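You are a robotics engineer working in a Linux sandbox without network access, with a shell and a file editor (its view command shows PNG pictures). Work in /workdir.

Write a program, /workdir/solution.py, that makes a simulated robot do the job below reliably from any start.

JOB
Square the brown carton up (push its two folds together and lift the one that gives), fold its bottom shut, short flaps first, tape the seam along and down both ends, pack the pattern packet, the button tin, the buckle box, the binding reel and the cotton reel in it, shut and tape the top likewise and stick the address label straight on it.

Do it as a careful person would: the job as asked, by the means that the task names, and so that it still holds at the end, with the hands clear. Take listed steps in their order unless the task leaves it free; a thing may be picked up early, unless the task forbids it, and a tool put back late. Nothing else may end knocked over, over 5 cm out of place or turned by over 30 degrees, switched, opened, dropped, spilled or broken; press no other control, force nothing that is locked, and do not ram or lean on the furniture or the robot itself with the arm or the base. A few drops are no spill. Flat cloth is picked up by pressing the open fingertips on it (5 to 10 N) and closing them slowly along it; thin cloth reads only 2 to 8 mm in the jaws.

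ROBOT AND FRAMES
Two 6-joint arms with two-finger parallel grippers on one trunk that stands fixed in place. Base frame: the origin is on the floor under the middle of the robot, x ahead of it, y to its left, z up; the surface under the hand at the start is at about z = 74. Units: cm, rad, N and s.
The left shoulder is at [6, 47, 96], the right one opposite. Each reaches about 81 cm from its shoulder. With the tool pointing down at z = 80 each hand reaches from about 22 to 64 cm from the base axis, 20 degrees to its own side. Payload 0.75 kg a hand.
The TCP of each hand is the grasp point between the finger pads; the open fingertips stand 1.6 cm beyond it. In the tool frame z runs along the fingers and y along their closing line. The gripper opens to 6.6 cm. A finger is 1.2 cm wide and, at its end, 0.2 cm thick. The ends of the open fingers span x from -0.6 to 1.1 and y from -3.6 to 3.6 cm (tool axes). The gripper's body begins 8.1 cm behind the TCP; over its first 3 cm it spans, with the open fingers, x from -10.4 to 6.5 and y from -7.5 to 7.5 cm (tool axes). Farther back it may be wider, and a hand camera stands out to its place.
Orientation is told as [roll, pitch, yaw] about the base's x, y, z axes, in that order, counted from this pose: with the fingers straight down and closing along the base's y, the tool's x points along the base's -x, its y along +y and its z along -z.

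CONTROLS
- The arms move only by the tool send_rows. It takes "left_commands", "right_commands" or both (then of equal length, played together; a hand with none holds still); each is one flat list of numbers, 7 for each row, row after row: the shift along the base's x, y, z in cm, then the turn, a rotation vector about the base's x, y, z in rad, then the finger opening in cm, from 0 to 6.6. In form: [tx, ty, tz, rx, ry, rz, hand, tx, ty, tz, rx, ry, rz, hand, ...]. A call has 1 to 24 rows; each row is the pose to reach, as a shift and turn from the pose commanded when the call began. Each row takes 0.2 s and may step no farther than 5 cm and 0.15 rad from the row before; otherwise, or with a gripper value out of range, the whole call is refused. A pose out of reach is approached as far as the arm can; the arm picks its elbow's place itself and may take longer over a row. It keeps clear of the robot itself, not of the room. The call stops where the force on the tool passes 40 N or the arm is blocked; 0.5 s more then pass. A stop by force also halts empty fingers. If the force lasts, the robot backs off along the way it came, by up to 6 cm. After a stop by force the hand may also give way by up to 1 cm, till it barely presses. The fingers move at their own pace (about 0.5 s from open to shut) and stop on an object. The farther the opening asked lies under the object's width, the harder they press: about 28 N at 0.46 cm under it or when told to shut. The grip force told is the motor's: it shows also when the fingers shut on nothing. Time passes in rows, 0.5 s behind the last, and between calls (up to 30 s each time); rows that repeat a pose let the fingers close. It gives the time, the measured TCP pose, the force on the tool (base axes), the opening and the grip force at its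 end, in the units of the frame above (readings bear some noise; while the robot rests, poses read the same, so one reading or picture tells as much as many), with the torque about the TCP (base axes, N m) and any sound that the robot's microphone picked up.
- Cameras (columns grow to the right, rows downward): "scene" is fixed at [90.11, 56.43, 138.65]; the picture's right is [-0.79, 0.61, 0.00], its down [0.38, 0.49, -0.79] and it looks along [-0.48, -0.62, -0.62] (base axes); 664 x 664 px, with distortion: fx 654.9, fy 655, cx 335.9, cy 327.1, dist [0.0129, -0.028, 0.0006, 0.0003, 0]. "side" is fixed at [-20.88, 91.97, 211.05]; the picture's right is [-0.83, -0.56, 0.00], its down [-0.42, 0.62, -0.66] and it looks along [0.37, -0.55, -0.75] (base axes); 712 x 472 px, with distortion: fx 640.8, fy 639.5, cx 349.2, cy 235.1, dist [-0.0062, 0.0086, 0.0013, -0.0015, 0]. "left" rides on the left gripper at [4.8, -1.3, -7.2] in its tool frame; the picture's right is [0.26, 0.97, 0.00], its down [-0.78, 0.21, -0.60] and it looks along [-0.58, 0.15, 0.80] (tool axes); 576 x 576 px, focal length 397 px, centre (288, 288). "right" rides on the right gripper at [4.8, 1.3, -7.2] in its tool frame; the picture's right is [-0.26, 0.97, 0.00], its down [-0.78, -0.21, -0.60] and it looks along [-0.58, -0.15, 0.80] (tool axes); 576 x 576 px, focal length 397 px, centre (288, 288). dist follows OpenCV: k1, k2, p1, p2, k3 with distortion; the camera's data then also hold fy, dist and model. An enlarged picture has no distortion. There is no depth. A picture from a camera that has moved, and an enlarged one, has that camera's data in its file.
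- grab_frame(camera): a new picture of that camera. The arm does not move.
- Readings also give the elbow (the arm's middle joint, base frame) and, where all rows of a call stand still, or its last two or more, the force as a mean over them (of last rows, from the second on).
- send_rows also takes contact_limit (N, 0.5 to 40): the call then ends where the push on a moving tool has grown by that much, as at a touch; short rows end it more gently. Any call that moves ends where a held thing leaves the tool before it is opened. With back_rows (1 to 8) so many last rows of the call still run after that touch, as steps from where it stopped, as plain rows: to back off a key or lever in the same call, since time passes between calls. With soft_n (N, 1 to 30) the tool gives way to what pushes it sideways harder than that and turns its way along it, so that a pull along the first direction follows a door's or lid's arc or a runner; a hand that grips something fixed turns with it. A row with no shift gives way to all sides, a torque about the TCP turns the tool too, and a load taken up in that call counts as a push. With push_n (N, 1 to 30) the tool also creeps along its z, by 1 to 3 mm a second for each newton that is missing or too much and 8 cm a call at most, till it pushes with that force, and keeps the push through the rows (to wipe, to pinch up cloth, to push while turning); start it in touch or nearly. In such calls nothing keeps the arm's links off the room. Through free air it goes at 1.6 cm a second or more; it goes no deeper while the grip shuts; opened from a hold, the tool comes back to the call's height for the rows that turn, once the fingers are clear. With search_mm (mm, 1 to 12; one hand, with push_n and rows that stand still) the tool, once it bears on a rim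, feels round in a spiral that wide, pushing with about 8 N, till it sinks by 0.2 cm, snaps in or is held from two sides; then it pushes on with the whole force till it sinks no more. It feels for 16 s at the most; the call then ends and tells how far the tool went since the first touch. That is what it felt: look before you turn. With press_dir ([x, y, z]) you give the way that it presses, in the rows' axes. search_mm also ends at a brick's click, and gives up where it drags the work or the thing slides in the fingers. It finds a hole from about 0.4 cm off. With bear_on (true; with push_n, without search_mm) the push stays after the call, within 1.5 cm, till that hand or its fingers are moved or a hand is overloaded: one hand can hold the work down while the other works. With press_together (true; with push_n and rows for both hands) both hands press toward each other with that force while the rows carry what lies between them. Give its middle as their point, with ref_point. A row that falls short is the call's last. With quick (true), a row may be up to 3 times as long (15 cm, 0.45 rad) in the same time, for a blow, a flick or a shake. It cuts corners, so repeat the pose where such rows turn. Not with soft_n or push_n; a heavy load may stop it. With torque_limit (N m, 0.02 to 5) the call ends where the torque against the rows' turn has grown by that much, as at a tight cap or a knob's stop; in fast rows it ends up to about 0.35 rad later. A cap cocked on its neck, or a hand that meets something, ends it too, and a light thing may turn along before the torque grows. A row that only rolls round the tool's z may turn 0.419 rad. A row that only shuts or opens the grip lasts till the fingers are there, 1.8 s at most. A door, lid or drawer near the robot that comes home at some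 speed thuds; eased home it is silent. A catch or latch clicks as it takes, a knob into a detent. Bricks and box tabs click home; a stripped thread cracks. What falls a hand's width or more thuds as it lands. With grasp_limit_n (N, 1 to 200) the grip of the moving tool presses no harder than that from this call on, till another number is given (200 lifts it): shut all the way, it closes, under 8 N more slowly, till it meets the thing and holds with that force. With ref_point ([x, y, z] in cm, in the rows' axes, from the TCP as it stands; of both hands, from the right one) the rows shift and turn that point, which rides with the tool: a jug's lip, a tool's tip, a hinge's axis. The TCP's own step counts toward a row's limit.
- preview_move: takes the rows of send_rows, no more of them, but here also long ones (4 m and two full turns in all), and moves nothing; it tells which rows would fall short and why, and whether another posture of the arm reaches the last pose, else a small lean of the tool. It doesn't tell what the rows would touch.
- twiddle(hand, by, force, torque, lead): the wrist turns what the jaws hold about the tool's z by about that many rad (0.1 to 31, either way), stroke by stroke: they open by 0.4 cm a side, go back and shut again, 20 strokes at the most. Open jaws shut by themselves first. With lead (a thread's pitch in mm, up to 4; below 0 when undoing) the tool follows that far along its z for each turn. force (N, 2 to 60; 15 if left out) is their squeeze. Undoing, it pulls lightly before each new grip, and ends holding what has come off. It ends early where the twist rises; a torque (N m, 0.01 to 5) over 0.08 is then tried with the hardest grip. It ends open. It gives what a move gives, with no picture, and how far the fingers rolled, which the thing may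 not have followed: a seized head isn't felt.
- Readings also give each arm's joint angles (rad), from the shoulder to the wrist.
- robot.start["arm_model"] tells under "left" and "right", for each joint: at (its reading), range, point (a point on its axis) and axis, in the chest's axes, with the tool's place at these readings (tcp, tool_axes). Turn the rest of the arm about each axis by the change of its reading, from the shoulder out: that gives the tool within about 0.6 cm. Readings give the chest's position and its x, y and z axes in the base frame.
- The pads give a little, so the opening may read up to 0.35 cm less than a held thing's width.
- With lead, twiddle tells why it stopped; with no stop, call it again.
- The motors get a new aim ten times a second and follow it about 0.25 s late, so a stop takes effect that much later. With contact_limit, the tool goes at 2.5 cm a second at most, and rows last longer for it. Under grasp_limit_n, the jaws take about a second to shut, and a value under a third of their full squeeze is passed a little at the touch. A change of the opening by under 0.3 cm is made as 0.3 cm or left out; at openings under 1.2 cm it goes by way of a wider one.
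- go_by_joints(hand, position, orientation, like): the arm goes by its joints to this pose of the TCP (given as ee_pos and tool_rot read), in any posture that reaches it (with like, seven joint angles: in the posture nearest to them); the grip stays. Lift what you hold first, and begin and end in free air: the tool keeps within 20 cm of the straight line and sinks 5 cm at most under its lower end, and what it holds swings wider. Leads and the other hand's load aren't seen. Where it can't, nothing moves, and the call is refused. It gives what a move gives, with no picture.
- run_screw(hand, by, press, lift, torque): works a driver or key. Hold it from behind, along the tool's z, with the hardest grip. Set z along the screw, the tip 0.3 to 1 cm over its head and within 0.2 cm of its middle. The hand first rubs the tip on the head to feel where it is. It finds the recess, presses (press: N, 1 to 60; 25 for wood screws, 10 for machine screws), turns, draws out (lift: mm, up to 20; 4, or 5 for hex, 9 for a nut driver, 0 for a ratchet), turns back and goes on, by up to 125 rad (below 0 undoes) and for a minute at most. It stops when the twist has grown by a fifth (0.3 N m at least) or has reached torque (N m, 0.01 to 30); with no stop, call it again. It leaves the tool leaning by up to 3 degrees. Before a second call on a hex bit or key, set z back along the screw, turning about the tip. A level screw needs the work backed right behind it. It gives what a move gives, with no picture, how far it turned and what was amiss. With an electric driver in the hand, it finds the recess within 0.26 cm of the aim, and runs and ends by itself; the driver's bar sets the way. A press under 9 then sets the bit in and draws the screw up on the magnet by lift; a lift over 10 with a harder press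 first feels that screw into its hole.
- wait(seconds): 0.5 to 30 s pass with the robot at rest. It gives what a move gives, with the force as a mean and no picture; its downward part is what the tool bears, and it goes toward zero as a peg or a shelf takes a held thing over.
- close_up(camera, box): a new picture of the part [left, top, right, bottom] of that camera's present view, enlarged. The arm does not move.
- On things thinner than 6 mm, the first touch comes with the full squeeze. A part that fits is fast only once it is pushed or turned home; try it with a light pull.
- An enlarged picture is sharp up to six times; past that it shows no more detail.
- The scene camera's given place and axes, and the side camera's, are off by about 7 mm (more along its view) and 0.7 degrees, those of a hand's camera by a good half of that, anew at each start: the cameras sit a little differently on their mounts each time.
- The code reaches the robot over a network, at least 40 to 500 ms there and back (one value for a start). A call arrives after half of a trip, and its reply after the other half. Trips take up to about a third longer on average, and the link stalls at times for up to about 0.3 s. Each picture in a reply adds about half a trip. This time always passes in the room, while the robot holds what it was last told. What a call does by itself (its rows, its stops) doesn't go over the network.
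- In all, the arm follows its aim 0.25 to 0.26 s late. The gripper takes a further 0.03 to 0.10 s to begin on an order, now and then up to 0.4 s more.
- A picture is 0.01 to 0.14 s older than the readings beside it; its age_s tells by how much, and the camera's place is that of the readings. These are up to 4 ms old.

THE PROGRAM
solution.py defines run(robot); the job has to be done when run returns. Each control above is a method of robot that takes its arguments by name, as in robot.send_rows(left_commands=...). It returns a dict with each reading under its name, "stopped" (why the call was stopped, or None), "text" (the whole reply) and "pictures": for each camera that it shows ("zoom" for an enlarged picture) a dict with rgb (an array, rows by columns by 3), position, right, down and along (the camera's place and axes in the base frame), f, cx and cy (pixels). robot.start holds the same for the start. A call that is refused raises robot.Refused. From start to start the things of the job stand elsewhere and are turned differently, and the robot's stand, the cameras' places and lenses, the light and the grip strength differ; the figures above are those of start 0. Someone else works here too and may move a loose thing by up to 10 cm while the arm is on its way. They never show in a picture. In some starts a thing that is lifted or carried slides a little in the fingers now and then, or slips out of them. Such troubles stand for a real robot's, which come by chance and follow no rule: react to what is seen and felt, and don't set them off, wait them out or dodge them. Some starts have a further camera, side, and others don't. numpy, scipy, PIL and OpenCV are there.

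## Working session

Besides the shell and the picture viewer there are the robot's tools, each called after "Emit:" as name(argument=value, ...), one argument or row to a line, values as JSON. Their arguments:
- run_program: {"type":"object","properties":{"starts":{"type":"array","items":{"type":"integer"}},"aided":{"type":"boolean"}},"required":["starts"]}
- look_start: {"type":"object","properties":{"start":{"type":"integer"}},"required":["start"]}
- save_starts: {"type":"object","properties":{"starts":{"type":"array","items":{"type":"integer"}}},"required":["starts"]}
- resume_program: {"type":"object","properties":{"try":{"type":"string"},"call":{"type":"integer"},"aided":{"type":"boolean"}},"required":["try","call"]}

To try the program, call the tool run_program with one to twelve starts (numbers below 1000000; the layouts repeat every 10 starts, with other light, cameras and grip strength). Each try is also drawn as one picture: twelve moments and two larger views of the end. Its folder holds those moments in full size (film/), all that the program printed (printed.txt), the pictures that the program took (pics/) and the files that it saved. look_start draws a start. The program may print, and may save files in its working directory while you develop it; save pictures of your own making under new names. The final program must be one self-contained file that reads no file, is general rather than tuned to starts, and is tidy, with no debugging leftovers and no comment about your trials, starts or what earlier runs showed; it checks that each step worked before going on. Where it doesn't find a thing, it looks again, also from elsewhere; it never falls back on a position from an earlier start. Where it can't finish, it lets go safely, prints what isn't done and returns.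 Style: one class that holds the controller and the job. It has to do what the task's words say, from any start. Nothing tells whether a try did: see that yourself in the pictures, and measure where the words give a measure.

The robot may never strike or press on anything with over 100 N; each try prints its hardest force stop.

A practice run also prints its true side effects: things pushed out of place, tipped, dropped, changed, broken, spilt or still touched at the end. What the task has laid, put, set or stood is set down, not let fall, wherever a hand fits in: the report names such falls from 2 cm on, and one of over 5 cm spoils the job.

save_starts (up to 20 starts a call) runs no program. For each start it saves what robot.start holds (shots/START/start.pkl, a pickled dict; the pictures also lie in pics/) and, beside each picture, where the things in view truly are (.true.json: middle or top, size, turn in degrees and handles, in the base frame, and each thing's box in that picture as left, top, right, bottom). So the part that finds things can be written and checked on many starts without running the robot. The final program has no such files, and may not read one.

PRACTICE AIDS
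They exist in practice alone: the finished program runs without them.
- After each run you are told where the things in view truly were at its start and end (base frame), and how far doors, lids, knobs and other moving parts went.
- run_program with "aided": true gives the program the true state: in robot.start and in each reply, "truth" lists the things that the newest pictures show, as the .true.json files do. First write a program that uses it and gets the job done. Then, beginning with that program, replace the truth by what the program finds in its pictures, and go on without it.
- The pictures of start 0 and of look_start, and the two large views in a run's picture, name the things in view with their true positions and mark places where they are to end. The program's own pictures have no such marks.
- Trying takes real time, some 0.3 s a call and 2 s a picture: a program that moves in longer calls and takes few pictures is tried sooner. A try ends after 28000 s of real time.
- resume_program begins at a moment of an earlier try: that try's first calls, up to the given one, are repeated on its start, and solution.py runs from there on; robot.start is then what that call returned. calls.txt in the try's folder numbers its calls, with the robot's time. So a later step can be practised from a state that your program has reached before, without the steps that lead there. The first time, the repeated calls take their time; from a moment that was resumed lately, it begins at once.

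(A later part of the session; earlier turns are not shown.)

Emit:
run_program(
  starts=[181,182,183,184,185,186,187,188,189,190,176,200],
  aided=true,
)

```text
start 181: the program ran to its end; ended at 780 s after 541 calls; force stops 0; side effects: none; picture: runs/071_start181/film.png
truly, at the start (base frame, cm): brown carton middle [44.7, -0.1, 74.2], turned -100.0 degrees; pattern packet middle [43.7, 30.0, 75.9], turned 135.0 degrees; brown carton inside top [40.3, 0.7, 81.8], turned -100.0 degrees; button tin middle [53.6, 32.7, 76.1], turned 131.0 degrees; buckle box middle [47.7, 39.5, 76.0], turned 123.0 degrees; binding reel middle [60.1, 38.3, 76.0], turned 131.0 degrees; cotton reel middle [54.2, 45.1, 77.4], turned 131.0 degrees; address label middle [51.3, -50.7, 82.4], turned -91.0 degrees; brown carton back bottom flap middle [33.3, -13.3, 75.1], turned to 0.0 degrees (shut 90.0, open 0.0); brown carton front bottom flap middle [35.9, 1.4, 74.2], turned to 0.0 degrees (shut 90.0, open 0.0); brown carton back wall middle [42.1, -14.9, 75.1], turned to 178.0 degrees (shut 90.0, open 0.0); brown carton left bottom flap middle [36.9, 4.8, 74.8], turned to 0.0 degrees (shut 90.0, open 0.0); brown carton left wall middle [45.3, 3.4, 74.8], turned to 2.0 degrees (shut 90.0, open 0.0); goods board middle [51.9, 37.1, 74.4], turned 131.0 degrees; brown carton back top flap middle [50.8, -16.4, 75.1], turned to 0.0 degrees (shut 90.0, open 0.0); brown carton front top flap middle [53.4, -1.6, 74.2], turned to 0.0 degrees (shut 90.0, open 0.0)
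truly, at the end (base frame, cm): brown carton middle [43.6, 1.4, 79.2], turned -27.0 degrees; brown carton inside top [40.2, -5.4, 74.8], turned -27.0 degrees; button tin middle [41.7, -6.3, 77.9], turned 150.0 degrees; buckle box middle [35.8, -3.5, 77.8], turned 154.0 degrees; binding reel middle [41.0, -6.0, 80.2], turned 105.0 degrees; cotton reel middle [46.3, -8.7, 77.2], turned 178.0 degrees; address label middle [38.9, -8.4, 84.5], turned -116.0 degrees; label feeder middle [54.0, -50.7, 78.6], turned -91.0 degrees; packing tool board middle [49.0, -43.9, 74.4], turned -91.0 degrees; red tape gun middle [48.9, -36.4, 77.8], turned 18.0 degrees; goods board middle [51.9, 37.1, 74.4], turned 131.0 degrees
truly, parts that move: brown carton back bottom flap turns from 90 (shut) to 0 (open) degrees: 0 at the start, -5.6 to 90.3 on the way, 90 at the end; brown carton front bottom flap turns from 90 (shut) to 0 (open) degrees: 0 at the start, -2.6 to 90.3 on the way, 90 at the end; brown carton back wall turns from 90 (shut) to 0 (open) degrees: 178 at the start, 45 to 178 on the way, 90.8 at the end; brown carton left bottom flap turns from 90 (shut) to 0 (open) degrees: 0 at the start, 0 to 126.8 on the way, 89.7 at the end; brown carton left wall turns from 90 (shut) to 0 (open) degrees: 2 at the start, 2 to 135 on the way, 89.2 at the end; brown carton back top flap turns from 90 (shut) to 0 (open) degrees: 0 at the start, -40.7 to 90.4 on the way, 90.2 at the end; brown carton front top flap turns from 90 (shut) to 0 (open) degrees: 0 at the start, -37.2 to 90.3 on the way, 90.3 at the end; brown carton left top flap turns from 90 (shut) to 0 (open) degrees: 0 at the start, 0 to 129 on the way, 89.9 at the end

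start 182: the program ran to its end; ended at 864 s after 558 calls; force stops 0; side effects: none; picture: runs/071_start182/film.png
truly, at the start (base frame, cm): brown carton middle [33.8, 10.3, 74.2], turned -79.0 degrees; pattern packet middle [55.6, 39.4, 75.9], turned -146.0 degrees; brown carton inside top [29.4, 9.4, 81.8], turned -79.0 degrees; button tin middle [54.8, 49.6, 76.1], turned -150.0 degrees; buckle box middle [47.1, 45.0, 76.0], turned -158.0 degrees; binding reel middle [50.5, 57.0, 76.0], turned -150.0 degrees; cotton reel middle [42.7, 52.4, 77.4], turned -150.0 degrees; address label middle [42.4, -40.0, 82.4], turned -95.0 degrees; brown carton back wall middle [36.7, -4.4, 75.1], turned to 178.0 degrees (shut 90.0, open 0.0); brown carton back bottom flap middle [28.0, -6.2, 75.1], turned to 0.0 degrees (shut 90.0, open 0.0); brown carton back top flap middle [45.4, -2.7, 75.1], turned to 0.0 degrees (shut 90.0, open 0.0); brown carton left wall middle [33.1, 13.7, 74.8], turned to 2.0 degrees (shut 90.0, open 0.0); brown carton front bottom flap middle [25.1, 8.5, 74.2], turned to 0.0 degrees (shut 90.0, open 0.0); brown carton front top flap middle [42.5, 12.0, 74.2], turned to 0.0 degrees (shut 90.0, open 0.0); brown carton left bottom flap middle [24.8, 12.1, 74.8], turned to 0.0 degrees (shut 90.0, open 0.0); brown carton left top flap middle [41.5, 15.3, 74.8], turned to 0.0 degrees (shut 90.0, open 0.0)
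truly, at the end (base frame, cm): brown carton middle [40.6, 1.7, 79.2], turned -37.0 degrees; pattern packet middle [34.0, -3.2, 75.7], turned -36.0 degrees; button tin middle [37.1, -5.6, 77.9], turned -155.0 degrees; buckle box middle [31.8, -1.7, 77.8], turned 144.0 degrees; binding reel middle [36.7, -5.2, 80.2], turned -171.0 degrees; cotton reel middle [41.4, -8.5, 77.2], turned -83.0 degrees; address label middle [34.2, -6.8, 84.5], turned -127.0 degrees; label feeder middle [45.0, -40.2, 78.6], turned -95.0 degrees; goods board middle [50.2, 48.7, 74.4], turned -150.0 degrees; packing tool board middle [40.5, -33.0, 74.4], turned -95.0 degrees; red tape gun middle [41.0, -26.9, 77.8], turned 7.0 degrees
truly, parts that move: brown carton back wall turns from 90 (shut) to 0 (open) degrees: 178 at the start, 45 to 178 on the way, 91.2 at the end; brown carton back bottom flap turns from 90 (shut) to 0 (open) degrees: 0 at the start, -6.4 to 90.3 on the way, 90 at the end; brown carton back top flap turns from 90 (shut) to 0 (open) degrees: 0 at the start, -42.9 to 90.4 on the way, 90.1 at the end; brown carton left wall turns from 90 (shut) to 0 (open) degrees: 2 at the start, 2 to 135 on the way, 88.8 at the end; brown carton front bottom flap turns from 90 (shut) to 0 (open) degrees: 0 at the start, -3.3 to 90.3 on the way, 90 at the end; brown carton front top flap turns from 90 (shut) to 0 (open) degrees: 0 at the start, -40.4 to 90.3 on the way, 90.2 at the end; brown carton left bottom flap turns from 90 (shut) to 0 (open) degrees: 0 at the start, 0 to 127 on the way, 89.7 at the end; brown carton left top flap turns from 90 (shut) to 0 (open) degrees: 0 at the start, 0 to 128.4 on the way, 89.9 at the end

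start 183: the program ran to its end; ended at 845 s after 584 calls; force stops 0; side effects: none; picture: runs/071_start183/film.png
truly, at the start (base frame, cm): brown carton middle [43.0, 3.5, 74.2], turned -90.0 degrees; pattern packet middle [67.8, 29.9, 75.9], turned -129.0 degrees; brown carton inside top [38.5, 3.5, 81.8], turned -90.0 degrees; button tin middle [64.1, 39.5, 76.1], turned -133.0 degrees; buckle box middle [58.0, 32.9, 76.0], turned -141.0 degrees; binding reel middle [57.8, 45.4, 76.0], turned -133.0 degrees; cotton reel middle [51.7, 38.8, 77.4], turned -133.0 degrees; address label middle [47.5, -45.8, 82.4], turned -90.0 degrees; brown carton back bottom flap middle [34.1, -11.5, 75.1], turned to 0.0 degrees (shut 90.0, open 0.0); brown carton front bottom flap middle [34.1, 3.5, 74.2], turned to 0.0 degrees (shut 90.0, open 0.0); brown carton left bottom flap middle [34.5, 7.0, 74.8], turned to 0.0 degrees (shut 90.0, open 0.0); brown carton right bottom flap middle [34.5, -15.0, 74.4], turned to -0.0 degrees (shut 90.0, open 0.0); brown carton back wall middle [43.0, -11.5, 75.1], turned to 178.0 degrees (shut 90.0, open 0.0); brown carton left wall middle [43.0, 7.0, 74.8], turned to 2.0 degrees (shut 90.0, open 0.0); brown carton right wall middle [43.0, -15.0, 74.4], turned to 2.0 degrees (shut 90.0, open 0.0); brown carton back top flap middle [51.9, -11.5, 75.1], turned to 0.0 degrees (shut 90.0, open 0.0)
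truly, at the end (base frame, cm): brown carton middle [41.1, 1.1, 79.2], turned -35.0 degrees; pattern packet middle [35.2, -4.2, 75.7], turned 146.0 degrees; button tin middle [37.9, -6.4, 77.9], turned -122.0 degrees; buckle box middle [32.5, -2.5, 77.8], turned -35.0 degrees; binding reel middle [37.4, -6.1, 80.2], turned -153.0 degrees; cotton reel middle [42.7, -9.6, 77.2], turned -94.0 degrees; address label middle [34.8, -8.0, 84.5], turned -125.0 degrees; label feeder middle [50.1, -45.8, 78.6], turned -90.0 degrees; packing tool board middle [45.0, -39.0, 74.4], turned -90.0 degrees; red tape gun middle [44.6, -33.0, 77.8], turned 12.0 degrees
truly, parts that move: brown carton back bottom flap turns from 90 (shut) to 0 (open) degrees: 0 at the start, -5.8 to 90.3 on the way, 90 at the end; brown carton front bottom flap turns from 90 (shut) to 0 (open) degrees: 0 at the start, -4 to 90.4 on the way, 90 at the end; brown carton left bottom flap turns from 90 (shut) to 0 (open) degrees: 0 at the start, 0 to 127.1 on the way, 89.7 at the end; brown carton right bottom flap turns from 90 (shut) to 0 (open) degrees: -0 at the start, -0 to 127.7 on the way, 89.7 at the end; brown carton back wall turns from 90 (shut) to 0 (open) degrees: 178 at the start, 45 to 178 on the way, 91.1 at the end; brown carton left wall turns from 90 (shut) to 0 (open) degrees: 2 at the start, 2 to 135 on the way, 88.9 at the end; brown carton right wall turns from 90 (shut) to 0 (open) degrees: 2 at the start, 2 to 135 on the way, 88.9 at the end; brown carton back top flap turns from 90 (shut) to 0 (open) degrees: 0 at the start, -41.9 to 90.4 on the way, 90.2 at the end

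start 184: the program ran to its end; ended at 884 s after 541 calls; force stops 0; side effects: none; picture: runs/071_start184/film.png
truly, at the start (base frame, cm): brown carton middle [42.8, 3.5, 74.2], turned -68.0 degrees; pattern packet middle [40.3, 42.8, 75.9], turned 75.0 degrees; brown carton inside top [38.7, 1.8, 81.8], turned -68.0 degrees; button tin middle [47.5, 35.6, 76.1], turned 71.0 degrees; buckle box middle [50.5, 44.1, 76.0], turned 63.0 degrees; binding reel middle [55.7, 32.8, 76.0], turned 71.0 degrees; cotton reel middle [58.6, 41.3, 77.4], turned 71.0 degrees; address label middle [48.9, -46.9, 82.4], turned -93.0 degrees; brown carton front bottom flap middle [34.6, 0.2, 74.2], turned to 0.0 degrees (shut 90.0, open 0.0); brown carton left bottom flap middle [33.6, 3.6, 74.8], turned to 0.0 degrees (shut 90.0, open 0.0); brown carton back bottom flap middle [40.1, -13.7, 75.1], turned to 0.0 degrees (shut 90.0, open 0.0); goods board middle [50.5, 39.3, 74.4], turned 71.0 degrees; brown carton left wall middle [41.5, 6.8, 74.8], turned to 2.0 degrees (shut 90.0, open 0.0); brown carton back wall middle [48.4, -10.4, 75.1], turned to 178.0 degrees (shut 90.0, open 0.0); brown carton left top flap middle [49.4, 9.9, 74.8], turned to 0.0 degrees (shut 90.0, open 0.0); brown carton front top flap middle [51.1, 6.8, 74.2], turned to 0.0 degrees (shut 90.0, open 0.0)
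truly, at the end (base frame, cm): brown carton middle [43.4, 1.0, 79.2], turned -29.0 degrees; pattern packet middle [37.4, -4.6, 75.7], turned 152.0 degrees; brown carton inside top [39.6, -5.7, 74.8], turned -29.0 degrees; button tin middle [40.9, -6.4, 77.9], turned 87.0 degrees; buckle box middle [35.1, -3.4, 77.8], turned 151.0 degrees; binding reel middle [40.2, -6.3, 80.2], turned -3.0 degrees; cotton reel middle [46.0, -9.4, 77.2], turned 84.0 degrees; address label middle [38.2, -8.3, 84.5], turned -119.0 degrees; label feeder middle [51.5, -47.0, 78.6], turned -93.0 degrees; packing tool board middle [46.7, -40.0, 74.4], turned -93.0 degrees; red tape gun middle [47.2, -34.0, 77.8], turned 9.0 degrees; goods board middle [50.5, 39.3, 74.4], turned 71.0 degrees
truly, parts that move: brown carton front bottom flap turns from 90 (shut) to 0 (open) degrees: 0 at the start, -4.7 to 90.4 on the way, 90 at the end; brown carton left bottom flap turns from 90 (shut) to 0 (open) degrees: 0 at the start, 0 to 126.8 on the way, 89.7 at the end; brown carton back bottom flap turns from 90 (shut) to 0 (open) degrees: 0 at the start, -6 to 90.3 on the way, 90 at the end; brown carton left wall turns from 90 (shut) to 0 (open) degrees: 2 at the start, 2 to 135 on the way, 88.9 at the end; brown carton back wall turns from 90 (shut) to 0 (open) degrees: 178 at the start, 45 to 178 on the way, 91.1 at the end; brown carton left top flap turns from 90 (shut) to 0 (open) degrees: 0 at the start, 0 to 128.6 on the way, 89.9 at the end; brown carton front top flap turns from 90 (shut) to 0 (open) degrees: 0 at the start, -38.3 to 90.3 on the way, 90.2 at the end; brown carton back top flap turns from 90 (shut) to 0 (open) degrees: 0 at the start, -39.9 to 90.4 on the way, 90.2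 at the end

start 185: the program ran to its end; ended at 832 s after 561 calls; force stops 0; side effects: none; picture: runs/071_start185/film.png
truly, at the start (base frame, cm): brown carton middle [37.2, 15.5, 74.2], turned -90.0 degrees; pattern packet middle [43.7, 44.4, 75.9], turned 98.0 degrees; brown carton inside top [32.7, 15.5, 81.8], turned -90.0 degrees; button tin middle [53.1, 40.5, 76.1], turned 94.0 degrees; buckle box middle [52.6, 49.5, 76.0], turned 86.0 degrees; binding reel middle [61.7, 41.0, 76.0], turned 94.0 degrees; cotton reel middle [61.2, 50.0, 77.4], turned 94.0 degrees; address label middle [51.3, -39.7, 82.4], turned -91.0 degrees; brown carton back bottom flap middle [28.2, 0.6, 75.1], turned to 0.0 degrees (shut 90.0, open 0.0); brown carton back wall middle [37.1, 0.5, 75.1], turned to 178.0 degrees (shut 90.0, open 0.0); brown carton front bottom flap middle [28.3, 15.5, 74.2], turned to 0.0 degrees (shut 90.0, open 0.0); brown carton left bottom flap middle [28.7, 19.1, 74.8], turned to 0.0 degrees (shut 90.0, open 0.0); brown carton left wall middle [37.2, 19.0, 74.8], turned to 2.0 degrees (shut 90.0, open 0.0); brown carton back top flap middle [46.0, 0.4, 75.1], turned to 0.0 degrees (shut 90.0, open 0.0); brown carton right top flap middle [45.6, -3.1, 74.4], turned to -0.0 degrees (shut 90.0, open 0.0); goods board middle [54.5, 45.1, 74.4], turned 94.0 degrees
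truly, at the end (base frame, cm): brown carton middle [40.8, 1.2, 79.2], turned -35.0 degrees; pattern packet middle [34.4, -3.8, 75.7], turned 145.0 degrees; brown carton inside top [36.4, -5.1, 74.8], turned -35.0 degrees; button tin middle [37.7, -6.2, 77.9], turned 119.0 degrees; buckle box middle [32.2, -2.5, 77.8], turned 146.0 degrees; binding reel middle [37.2, -6.0, 80.2], turned 79.0 degrees; cotton reel middle [42.2, -9.4, 77.2], turned 103.0 degrees; address label middle [34.4, -7.7, 84.5], turned -126.0 degrees; label feeder middle [53.9, -39.7, 78.6], turned -91.0 degrees; goods board middle [54.5, 45.1, 74.4], turned 94.0 degrees; packing tool board middle [48.8, -32.9, 74.4], turned -91.0 degrees; red tape gun middle [50.5, -28.3, 77.8], turned 10.0 degrees
truly, parts that move: brown carton back bottom flap turns from 90 (shut) to 0 (open) degrees: 0 at the start, -6.3 to 90.3 on the way, 90 at the end; brown carton back wall turns from 90 (shut) to 0 (open) degrees: 178 at the start, 45 to 178 on the way, 91.2 at the end; brown carton front bottom flap turns from 90 (shut) to 0 (open) degrees: 0 at the start, -6.1 to 90.3 on the way, 90 at the end; brown carton left bottom flap turns from 90 (shut) to 0 (open) degrees: 0 at the start, 0 to 127 on the way, 89.7 at the end; brown carton left wall turns from 90 (shut) to 0 (open) degrees: 2 at the start, 2 to 135 on the way, 88.8 at the end; brown carton back top flap turns from 90 (shut) to 0 (open) degrees: 0 at the start, -44.1 to 90.4 on the way, 90.2 at the end; brown carton right top flap turns from 90 (shut) to 0 (open) degrees: -0 at the start, -0 to 123.9 on the way, 89.9 at the end; brown carton left top flap turns from 90 (shut) to 0 (open) degrees: 0 at the start, 0 to 128.6 on the way, 89.9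 at the end

start 186: the program ran to its end; ended at 842 s after 554 calls; force stops 0; side effects: none; picture: runs/071_start186/film.png
truly, at the start (base frame, cm): brown carton middle [45.3, 10.4, 74.2], turned -87.0 degrees; pattern packet middle [59.3, 35.2, 75.9], turned -84.0 degrees; brown carton inside top [40.8, 10.1, 81.8], turned -87.0 degrees; button tin middle [50.0, 39.4, 76.1], turned -88.0 degrees; buckle box middle [50.3, 30.4, 76.0], turned -96.0 degrees; binding reel middle [41.4, 39.1, 76.0], turned -88.0 degrees; cotton reel middle [41.7, 30.1, 77.4], turned -88.0 degrees; address label middle [54.8, -41.4, 82.4], turned -86.0 degrees; brown carton back bottom flap middle [37.2, -5.1, 75.1], turned to 0.0 degrees (shut 90.0, open 0.0); brown carton front bottom flap middle [36.4, 9.9, 74.2], turned to 0.0 degrees (shut 90.0, open 0.0); brown carton back wall middle [46.1, -4.6, 75.1], turned to 178.0 degrees (shut 90.0, open 0.0); brown carton left bottom flap middle [36.6, 13.4, 74.8], turned to 0.0 degrees (shut 90.0, open 0.0); goods board middle [48.5, 34.8, 74.4], turned -88.0 degrees; brown carton left wall middle [45.1, 13.9, 74.8], turned to 2.0 degrees (shut 90.0, open 0.0); brown carton back top flap middle [55.0, -4.1, 75.1], turned to 0.0 degrees (shut 90.0, open 0.0); brown carton front top flap middle [54.2, 10.9, 74.2], turned to 0.0 degrees (shut 90.0, open 0.0)
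truly, at the end (base frame, cm): brown carton middle [41.7, 0.9, 79.2], turned -42.0 degrees; pattern packet middle [34.9, -3.4, 75.7], turned -41.0 degrees; brown carton inside top [36.5, -4.8, 74.8], turned -42.0 degrees; button tin middle [37.8, -6.1, 77.9], turned -59.0 degrees; buckle box middle [32.9, -1.8, 77.8], turned -42.0 degrees; binding reel middle [37.4, -5.9, 80.2], turned -85.0 degrees; cotton reel middle [41.7, -9.6, 77.2], turned -10.0 degrees; address label middle [34.8, -7.6, 84.5], turned -132.0 degrees; goods board middle [48.5, 34.8, 74.4], turned -88.0 degrees; label feeder middle [57.4, -41.2, 78.6], turned -86.0 degrees; packing tool board middle [51.9, -34.7, 74.4], turned -86.0 degrees
truly, parts that move: brown carton back bottom flap turns from 90 (shut) to 0 (open) degrees: 0 at the start, -6.2 to 90.3 on the way, 90 at the end; brown carton front bottom flap turns from 90 (shut) to 0 (open) degrees: 0 at the start, -1.7 to 90.3 on the way, 90 at the end; brown carton back wall turns from 90 (shut) to 0 (open) degrees: 178 at the start, 45 to 178 on the way, 91.3 at the end; brown carton left bottom flap turns from 90 (shut) to 0 (open) degrees: 0 at the start, 0 to 127 on the way, 89.7 at the end; brown carton left wall turns from 90 (shut) to 0 (open) degrees: 2 at the start, 2 to 135 on the way, 88.7 at the end; brown carton back top flap turns from 90 (shut) to 0 (open) degrees: 0 at the start, -41.1 to 90.4 on the way, 90.2 at the end; brown carton front top flap turns from 90 (shut) to 0 (open) degrees: 0 at the start, -40.4 to 90.3 on the way, 90.2 at the end; brown carton left top flap turns from 90 (shut) to 0 (open) degrees: 0 at the start, 0 to 128.7 on the way, 89.9 at the end

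start 187: the program ran to its end; ended at 998 s after 544 calls; force stops 0; side effects: kit label is still touched; picture: runs/071_start187/film.png
truly, at the start (base frame, cm): brown carton middle [39.0, 0.2, 74.2], turned -99.0 degrees; pattern packet middle [54.8, 49.3, 75.9], turned -6.0 degrees; brown carton inside top [34.6, 0.8, 81.8], turned -99.0 degrees; button tin middle [48.7, 41.0, 76.1], turned -10.0 degrees; buckle box middle [57.6, 39.4, 76.0], turned -18.0 degrees; binding reel middle [47.1, 32.6, 76.0], turned -10.0 degrees; cotton reel middle [56.0, 30.9, 77.4], turned -10.0 degrees; address label middle [46.8, -48.1, 82.4], turned -90.0 degrees; brown carton back wall middle [36.7, -14.7, 75.1], turned to 178.0 degrees (shut 90.0, open 0.0); brown carton back bottom flap middle [27.9, -13.3, 75.1], turned to 0.0 degrees (shut 90.0, open 0.0); brown carton left wall middle [39.5, 3.6, 74.8], turned to 2.0 degrees (shut 90.0, open 0.0); brown carton front bottom flap middle [30.2, 1.5, 74.2], turned to 0.0 degrees (shut 90.0, open 0.0); brown carton left bottom flap middle [31.1, 4.9, 74.8], turned to 0.0 degrees (shut 90.0, open 0.0); brown carton back top flap middle [45.5, -16.0, 75.1], turned to 0.0 degrees (shut 90.0, open 0.0); brown carton front top flap middle [47.7, -1.2, 74.2], turned to 0.0 degrees (shut 90.0, open 0.0); brown carton left top flap middle [47.9, 2.3, 74.8], turned to 0.0 degrees (shut 90.0, open 0.0)
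truly, at the end (base frame, cm): brown carton middle [43.8, 0.1, 79.2], turned -29.0 degrees; pattern packet middle [38.3, -5.7, 75.7], turned -28.0 degrees; brown carton inside top [40.0, -6.6, 74.8], turned -29.0 degrees; button tin middle [41.5, -7.6, 77.9], turned 6.0 degrees; buckle box middle [35.4, -4.1, 77.8], turned 152.0 degrees; binding reel middle [40.9, -7.3, 80.2], turned 6.0 degrees; address label middle [30.9, -53.1, 102.2], turned 46.0 degrees; label feeder middle [49.5, -48.1, 78.6], turned -90.0 degrees; packing tool board middle [44.4, -41.3, 74.4], turned -90.0 degrees; red tape gun middle [44.6, -35.6, 77.8], turned 7.0 degrees; goods board middle [52.8, 38.6, 74.4], turned -10.0 degrees
truly, parts that move: brown carton back wall turns from 90 (shut) to 0 (open) degrees: 178 at the start, 45 to 178 on the way, 91.3 at the end; brown carton back bottom flap turns from 90 (shut) to 0 (open) degrees: 0 at the start, -6.7 to 90.3 on the way, 90 at the end; brown carton left wall turns from 90 (shut) to 0 (open) degrees: 2 at the start, 2 to 135 on the way, 88.7 at the end; brown carton front bottom flap turns from 90 (shut) to 0 (open) degrees: 0 at the start, -3.3 to 90.3 on the way, 90 at the end; brown carton left bottom flap turns from 90 (shut) to 0 (open) degrees: 0 at the start, 0 to 127 on the way, 89.7 at the end; brown carton back top flap turns from 90 (shut) to 0 (open) degrees: 0 at the start, -43.7 to 90.4 on the way, 90.2 at the end; brown carton front top flap turns from 90 (shut) to 0 (open) degrees: 0 at the start, -40.6 to 90.3 on the way, 90.2 at the end; brown carton left top flap turns from 90 (shut) to 0 (open) degrees: 0 at the start, 0 to 128.6 on the way, 89.9 at the end

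start 188: the program ran to its end; ended at 857 s after 538 calls; force stops 0; side effects: none; picture: runs/071_start188/film.png
truly, at the start (base frame, cm): brown carton middle [38.6, 11.7, 74.2], turned -83.0 degrees; pattern packet middle [55.4, 38.2, 75.9], turned -105.0 degrees; brown carton inside top [34.1, 11.1, 81.8], turned -83.0 degrees; button tin middle [48.2, 45.4, 76.1], turned -109.0 degrees; buckle box middle [45.3, 36.9, 76.0], turned -117.0 degrees; binding reel middle [40.0, 48.2, 76.0], turned -109.0 degrees; cotton reel middle [37.1, 39.7, 77.4], turned -109.0 degrees; address label middle [47.0, -39.5, 82.4], turned -89.0 degrees; brown carton back bottom flap middle [31.6, -4.3, 75.1], turned to 0.0 degrees (shut 90.0, open 0.0); brown carton back wall middle [40.4, -3.2, 75.1], turned to 178.0 degrees (shut 90.0, open 0.0); brown carton front bottom flap middle [29.7, 10.6, 74.2], turned to 0.0 degrees (shut 90.0, open 0.0); brown carton back top flap middle [49.2, -2.1, 75.1], turned to 0.0 degrees (shut 90.0, open 0.0); brown carton left bottom flap middle [29.7, 14.1, 74.8], turned to 0.0 degrees (shut 90.0, open 0.0); brown carton left wall middle [38.1, 15.1, 74.8], turned to 2.0 degrees (shut 90.0, open 0.0); brown carton front top flap middle [47.4, 12.7, 74.2], turned to 0.0 degrees (shut 90.0, open 0.0); brown carton left top flap middle [46.6, 16.2, 74.8], turned to 0.0 degrees (shut 90.0, open 0.0)
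truly, at the end (base frame, cm): brown carton middle [43.5, 0.8, 79.2], turned -30.0 degrees; pattern packet middle [37.8, -5.0, 75.7], turned -29.0 degrees; brown carton inside top [39.7, -5.9, 74.8], turned -30.0 degrees; button tin middle [41.0, -6.6, 77.9], turned -109.0 degrees; buckle box middle [35.5, -3.5, 77.8], turned -30.0 degrees; binding reel middle [40.5, -6.4, 80.2], turned -93.0 degrees; cotton reel middle [46.1, -9.3, 77.2], turned -20.0 degrees; address label middle [38.3, -8.5, 84.5], turned -120.0 degrees; label feeder middle [49.6, -39.4, 78.6], turned -89.0 degrees; goods board middle [45.2, 41.7, 74.4], turned -109.0 degrees; packing tool board middle [44.4, -32.7, 74.4], turned -89.0 degrees; red tape gun middle [44.6, -26.7, 77.8], turned 13.0 degrees
truly, parts that move: brown carton back bottom flap turns from 90 (shut) to 0 (open) degrees: 0 at the start, -6.4 to 90.3 on the way, 90 at the end; brown carton back wall turns from 90 (shut) to 0 (open) degrees: 178 at the start, 45 to 178 on the way, 91.2 at the end; brown carton front bottom flap turns from 90 (shut) to 0 (open) degrees: 0 at the start, -2.2 to 90.3 on the way, 90 at the end; brown carton back top flap turns from 90 (shut) to 0 (open) degrees: 0 at the start, -43.3 to 90.4 on the way, 90.2 at the end; brown carton left bottom flap turns from 90 (shut) to 0 (open) degrees: 0 at the start, 0 to 127.1 on the way, 89.7 at the end; brown carton left wall turns from 90 (shut) to 0 (open) degrees: 2 at the start, 2 to 135 on the way, 88.8 at the end; brown carton front top flap turns from 90 (shut) to 0 (open) degrees: 0 at the start, -41.4 to 90.3 on the way, 90.2 at the end; brown carton left top flap turns from 90 (shut) to 0 (open) degrees: 0 at the start, 0 to 128.4 on the way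, 89.9 at the end

start 189: the program ran to its end; ended at 917 s after 541 calls; force stops 0; side effects: none; picture: runs/071_start189/film.png
truly, at the start (base frame, cm): brown carton middle [39.8, -5.5, 74.2], turned -107.0 degrees; pattern packet middle [45.8, 25.9, 75.9], turned 138.0 degrees; brown carton inside top [35.5, -4.3, 81.8], turned -107.0 degrees; button tin middle [55.6, 29.1, 76.1], turned 134.0 degrees; buckle box middle [49.3, 35.6, 76.0], turned 126.0 degrees; binding reel middle [61.7, 35.1, 76.0], turned 134.0 degrees; cotton reel middle [55.5, 41.5, 77.4], turned 134.0 degrees; address label middle [46.0, -55.3, 82.4], turned -91.0 degrees; goods board middle [53.6, 33.4, 74.4], turned 134.0 degrees; brown carton back bottom flap middle [27.0, -17.3, 75.1], turned to 0.0 degrees (shut 90.0, open 0.0); brown carton front bottom flap middle [31.3, -3.0, 74.2], turned to 0.0 degrees (shut 90.0, open 0.0); brown carton right bottom flap middle [26.3, -20.8, 74.4], turned to -0.0 degrees (shut 90.0, open 0.0); brown carton left bottom flap middle [32.7, 0.3, 74.8], turned to 0.0 degrees (shut 90.0, open 0.0); brown carton back wall middle [35.5, -19.9, 75.1], turned to 178.0 degrees (shut 90.0, open 0.0); brown carton left wall middle [40.8, -2.2, 74.8], turned to 2.0 degrees (shut 90.0, open 0.0); brown carton back top flap middle [44.0, -22.5, 75.1], turned to 0.0 degrees (shut 90.0, open 0.0)
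truly, at the end (base frame, cm): brown carton middle [40.9, 2.4, 79.2], turned -35.0 degrees; pattern packet middle [34.0, -2.5, 75.7], turned 144.0 degrees; brown carton inside top [36.4, -3.8, 74.8], turned -35.0 degrees; button tin middle [36.9, -4.8, 77.7], turned 158.0 degrees; buckle box middle [31.7, -1.2, 77.9], turned 144.0 degrees; binding reel middle [36.6, -4.9, 80.0], turned 144.0 degrees; cotton reel middle [40.0, -13.1, 76.5], turned 51.0 degrees; address label middle [34.6, -6.2, 84.5], turned -125.0 degrees; label feeder middle [48.6, -55.3, 78.6], turned -91.0 degrees; red tape gun middle [43.5, -41.8, 77.8], turned 13.0 degrees; packing tool board middle [43.6, -48.4, 74.4], turned -91.0 degrees; goods board middle [53.6, 33.4, 74.4], turned 134.0 degrees
truly, parts that move: brown carton back bottom flap turns from 90 (shut) to 0 (open) degrees: 0 at the start, -6 to 90.3 on the way, 90 at the end; brown carton front bottom flap turns from 90 (shut) to 0 (open) degrees: 0 at the start, -1.7 to 90.3 on the way, 90 at the end; brown carton right bottom flap turns from 90 (shut) to 0 (open) degrees: -0 at the start, -0 to 127.5 on the way, 89.7 at the end; brown carton left bottom flap turns from 90 (shut) to 0 (open) degrees: 0 at the start, 0 to 127 on the way, 89.7 at the end; brown carton back wall turns from 90 (shut) to 0 (open) degrees: 178 at the start, 45 to 178 on the way, 91.2 at the end; brown carton left wall turns from 90 (shut) to 0 (open) degrees: 2 at the start, 2 to 135 on the way, 88.8 at the end; brown carton back top flap turns from 90 (shut) to 0 (open) degrees: 0 at the start, -43.3 to 90.4 on the way, 90.2 at the end; brown carton left top flap turns from 90 (shut) to 0 (open) degrees: 0 at the start, 0 to 128.4 on the way,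 89.9 at the end

start 190: the program ran to its end; ended at 947 s after 540 calls; force stops 0; side effects: none; picture: runs/071_start190/film.png
truly, at the start (base frame, cm): brown carton middle [40.7, -2.8, 74.2], turned -97.0 degrees; pattern packet middle [46.2, 17.1, 75.9], turned -180.0 degrees; brown carton inside top [36.2, -2.3, 81.8], turned -97.0 degrees; button tin middle [51.3, 26.0, 76.1], turned 176.0 degrees; buckle box middle [42.3, 26.6, 76.0], turned 168.0 degrees; binding reel middle [51.9, 34.6, 76.0], turned 176.0 degrees; cotton reel middle [42.9, 35.2, 77.4], turned 176.0 degrees; address label middle [48.9, -53.2, 82.4], turned -94.0 degrees; brown carton back wall middle [39.0, -17.7, 75.1], turned to 178.0 degrees (shut 90.0, open 0.0); brown carton back top flap middle [47.8, -18.7, 75.1], turned to 0.0 degrees (shut 90.0, open 0.0); brown carton back bottom flap middle [30.1, -16.7, 75.1], turned to 0.0 degrees (shut 90.0, open 0.0); brown carton right bottom flap middle [30.1, -20.3, 74.4], turned to -0.0 degrees (shut 90.0, open 0.0); brown carton left wall middle [41.1, 0.6, 74.8], turned to 2.0 degrees (shut 90.0, open 0.0); brown carton front top flap middle [49.5, -3.9, 74.2], turned to 0.0 degrees (shut 90.0, open 0.0); brown carton front bottom flap middle [31.8, -1.8, 74.2], turned to 0.0 degrees (shut 90.0, open 0.0); brown carton left top flap middle [49.5, -0.3, 74.8], turned to 0.0 degrees (shut 90.0, open 0.0)
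truly, at the end (base frame, cm): brown carton middle [41.0, 0.6, 79.2], turned -38.0 degrees; pattern packet middle [34.8, -4.2, 75.7], turned 142.0 degrees; brown carton inside top [36.3, -5.5, 74.8], turned -38.0 degrees; button tin middle [37.6, -6.5, 77.9], turned -161.0 degrees; buckle box middle [32.4, -2.8, 77.8], turned 142.0 degrees; binding reel middle [37.0, -6.4, 80.2], turned -176.0 degrees; cotton reel middle [41.7, -9.8, 77.2], turned -88.0 degrees; address label middle [33.7, -7.6, 84.5], turned -128.0 degrees; label feeder middle [51.6, -53.4, 78.6], turned -94.0 degrees; packing tool board middle [47.0, -46.2, 74.4], turned -94.0 degrees; red tape gun middle [47.0, -39.2, 77.8], turned 15.0 degrees; goods board middle [46.9, 27.9, 74.4], turned 176.0 degrees
truly, parts that move: brown carton back wall turns from 90 (shut) to 0 (open) degrees: 178 at the start, 45 to 178 on the way, 91.4 at the end; brown carton back top flap turns from 90 (shut) to 0 (open) degrees: 0 at the start, -43.9 to 90.4 on the way, 90.2 at the end; brown carton back bottom flap turns from 90 (shut) to 0 (open) degrees: 0 at the start, -6.3 to 90.3 on the way, 90 at the end; brown carton right bottom flap turns from 90 (shut) to 0 (open) degrees: -0 at the start, -0 to 129.7 on the way, 89.7 at the end; brown carton left wall turns from 90 (shut) to 0 (open) degrees: 2 at the start, 2 to 135 on the way, 88.6 at the end; brown carton front top flap turns from 90 (shut) to 0 (open) degrees: 0 at the start, -39.9 to 90.3 on the way, 90.2 at the end; brown carton front bottom flap turns from 90 (shut) to 0 (open) degrees: 0 at the start, -3.1 to 90.3 on the way, 90 at the end; brown carton left top flap turns from 90 (shut) to 0 (open) degrees: 0 at the start, 0 to 127.4 on the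 way, 89.9 at the end

start 176: the program ran to its end; ended at 1009 s after 539 calls; force stops 0; side effects: none; picture: runs/071_start176/film.png
truly, at the start (base frame, cm): brown carton middle [45.3, 10.4, 74.2], turned -87.0 degrees; pattern packet middle [59.3, 35.2, 75.9], turned -84.0 degrees; brown carton inside top [40.8, 10.2, 81.8], turned -87.0 degrees; button tin middle [50.0, 39.4, 76.1], turned -88.0 degrees; buckle box middle [50.3, 30.4, 76.0], turned -96.0 degrees; binding reel middle [41.4, 39.1, 76.0], turned -88.0 degrees; cotton reel middle [41.7, 30.1, 77.4], turned -88.0 degrees; address label middle [54.8, -41.4, 82.4], turned -86.0 degrees; brown carton back bottom flap middle [37.2, -5.1, 75.1], turned to 0.0 degrees (shut 90.0, open 0.0); brown carton front bottom flap middle [36.4, 9.9, 74.2], turned to 0.0 degrees (shut 90.0, open 0.0); brown carton back wall middle [46.1, -4.6, 75.1], turned to 178.0 degrees (shut 90.0, open 0.0); brown carton left bottom flap middle [36.6, 13.4, 74.8], turned to 0.0 degrees (shut 90.0, open 0.0); brown carton left wall middle [45.1, 13.9, 74.8], turned to 2.0 degrees (shut 90.0, open 0.0); goods board middle [48.5, 34.8, 74.4], turned -88.0 degrees; brown carton back top flap middle [55.0, -4.1, 75.1], turned to 0.0 degrees (shut 90.0, open 0.0); brown carton front top flap middle [54.1, 10.9, 74.2], turned to 0.0 degrees (shut 90.0, open 0.0)
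truly, at the end (base frame, cm): brown carton middle [41.2, 0.0, 79.2], turned -39.0 degrees; pattern packet middle [34.5, -4.4, 75.7], turned -39.0 degrees; brown carton inside top [36.4, -5.9, 74.8], turned -39.0 degrees; button tin middle [38.1, -7.4, 77.9], turned -82.0 degrees; buckle box middle [32.5, -3.1, 77.8], turned -39.0 degrees; binding reel middle [37.7, -6.8, 80.2], turned -83.0 degrees; cotton reel middle [41.8, -10.6, 77.2], turned -23.0 degrees; address label middle [34.8, -8.0, 84.5], turned -126.0 degrees; goods board middle [48.5, 34.8, 74.4], turned -88.0 degrees; label feeder middle [57.4, -41.2, 78.6], turned -86.0 degrees; packing tool board middle [51.9, -34.7, 74.4], turned -86.0 degrees
truly, parts that move: brown carton back bottom flap turns from 90 (shut) to 0 (open) degrees: 0 at the start, -6.9 to 90.4 on the way, 90 at the end; brown carton front bottom flap turns from 90 (shut) to 0 (open) degrees: 0 at the start, -1.7 to 90.4 on the way, 90 at the end; brown carton back wall turns from 90 (shut) to 0 (open) degrees: 178 at the start, 45 to 178 on the way, 91.3 at the end; brown carton left bottom flap turns from 90 (shut) to 0 (open) degrees: 0 at the start, 0 to 127.2 on the way, 89.7 at the end; brown carton left wall turns from 90 (shut) to 0 (open) degrees: 2 at the start, 2 to 135 on the way, 88.7 at the end; brown carton back top flap turns from 90 (shut) to 0 (open) degrees: 0 at the start, -42.6 to 90.4 on the way, 90.1 at the end; brown carton front top flap turns from 90 (shut) to 0 (open) degrees: 0 at the start, -41.2 to 90.3 on the way, 90.2 at the end; brown carton left top flap turns from 90 (shut) to 0 (open) degrees: 0 at the start, 0 to 129 on the way, 89.9 at the end

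start 200: the program ran to its end; ended at 567 s after 354 calls; force stops 0; side effects: none; picture: runs/071_start200/film.png
truly, at the start (base frame, cm): brown carton middle [40.7, -2.8, 74.2], turned -97.0 degrees; pattern packet middle [46.1, 17.1, 75.9], turned -180.0 degrees; brown carton inside top [36.2, -2.3, 81.8], turned -97.0 degrees; button tin middle [51.3, 26.0, 76.1], turned 176.0 degrees; buckle box middle [42.3, 26.6, 76.0], turned 168.0 degrees; binding reel middle [51.9, 34.6, 76.0], turned 176.0 degrees; cotton reel middle [42.9, 35.2, 77.4], turned 176.0 degrees; address label middle [49.0, -53.2, 82.4], turned -94.0 degrees; brown carton back bottom flap middle [30.1, -16.7, 75.1], turned to 0.0 degrees (shut 90.0, open 0.0); brown carton front bottom flap middle [31.8, -1.8, 74.2], turned to 0.0 degrees (shut 90.0, open 0.0); brown carton left bottom flap middle [32.6, 1.6, 74.8], turned to 0.0 degrees (shut 90.0, open 0.0); brown carton right bottom flap middle [30.1, -20.2, 74.4], turned to -0.0 degrees (shut 90.0, open 0.0); brown carton back wall middle [39.0, -17.7, 75.1], turned to 178.0 degrees (shut 90.0, open 0.0); brown carton left wall middle [41.1, 0.7, 74.8], turned to 2.0 degrees (shut 90.0, open 0.0); brown carton right wall middle [38.6, -21.2, 74.4], turned to 2.0 degrees (shut 90.0, open 0.0); brown carton back top flap middle [47.8, -18.7, 75.1], turned to 0.0 degrees (shut 90.0, open 0.0)
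truly, at the end (base frame, cm): brown carton middle [36.5, -12.4, 86.6], turned -24.0 degrees; pattern packet middle [46.3, 18.4, 75.9], turned 180.0 degrees; brown carton inside top [39.5, -5.3, 91.1], turned -24.0 degrees; button tin middle [51.5, 27.2, 76.1], turned 176.0 degrees; buckle box middle [42.5, 27.9, 76.0], turned 168.0 degrees; binding reel middle [52.1, 35.8, 76.0], turned 176.0 degrees; cotton reel middle [43.2, 36.5, 77.4], turned 176.0 degrees; address label middle [49.0, -53.2, 82.4], turned -94.0 degrees; label feeder middle [51.6, -53.4, 78.6], turned -94.0 degrees; red tape gun middle [47.4, -41.2, 77.8], turned -2.0 degrees; packing tool board middle [47.0, -46.2, 74.4], turned -94.0 degrees; goods board middle [47.1, 29.2, 74.4], turned 176.0 degrees
truly, parts that move: brown carton back bottom flap turns from 90 (shut) to 0 (open) degrees: 0 at the start, -9.6 to 90.3 on the way, 90.3 at the end; brown carton front bottom flap turns from 90 (shut) to 0 (open) degrees: 0 at the start, -3.5 to 90.3 on the way, 90.2 at the end; brown carton left bottom flap turns from 90 (shut) to 0 (open) degrees: 0 at the start, 0 to 127.6 on the way, 90 at the end; brown carton right bottom flap turns from 90 (shut) to 0 (open) degrees: -0 at the start, -0 to 101.6 on the way, 90 at the end; brown carton back wall turns from 90 (shut) to 0 (open) degrees: 178 at the start, 45 to 178 on the way, 92.6 at the end; brown carton left wall turns from 90 (shut) to 0 (open) degrees: 2 at the start, 2 to 135 on the way, 87.4 at the end; brown carton right wall turns from 90 (shut) to 0 (open) degrees: 2 at the start, 2 to 135 on the way, 87.4 at the end; brown carton back top flap turns from 90 (shut) to 0 (open) degrees: 0 at the start, -6.1 to 0.7 on the way, -5.9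 at the end
```

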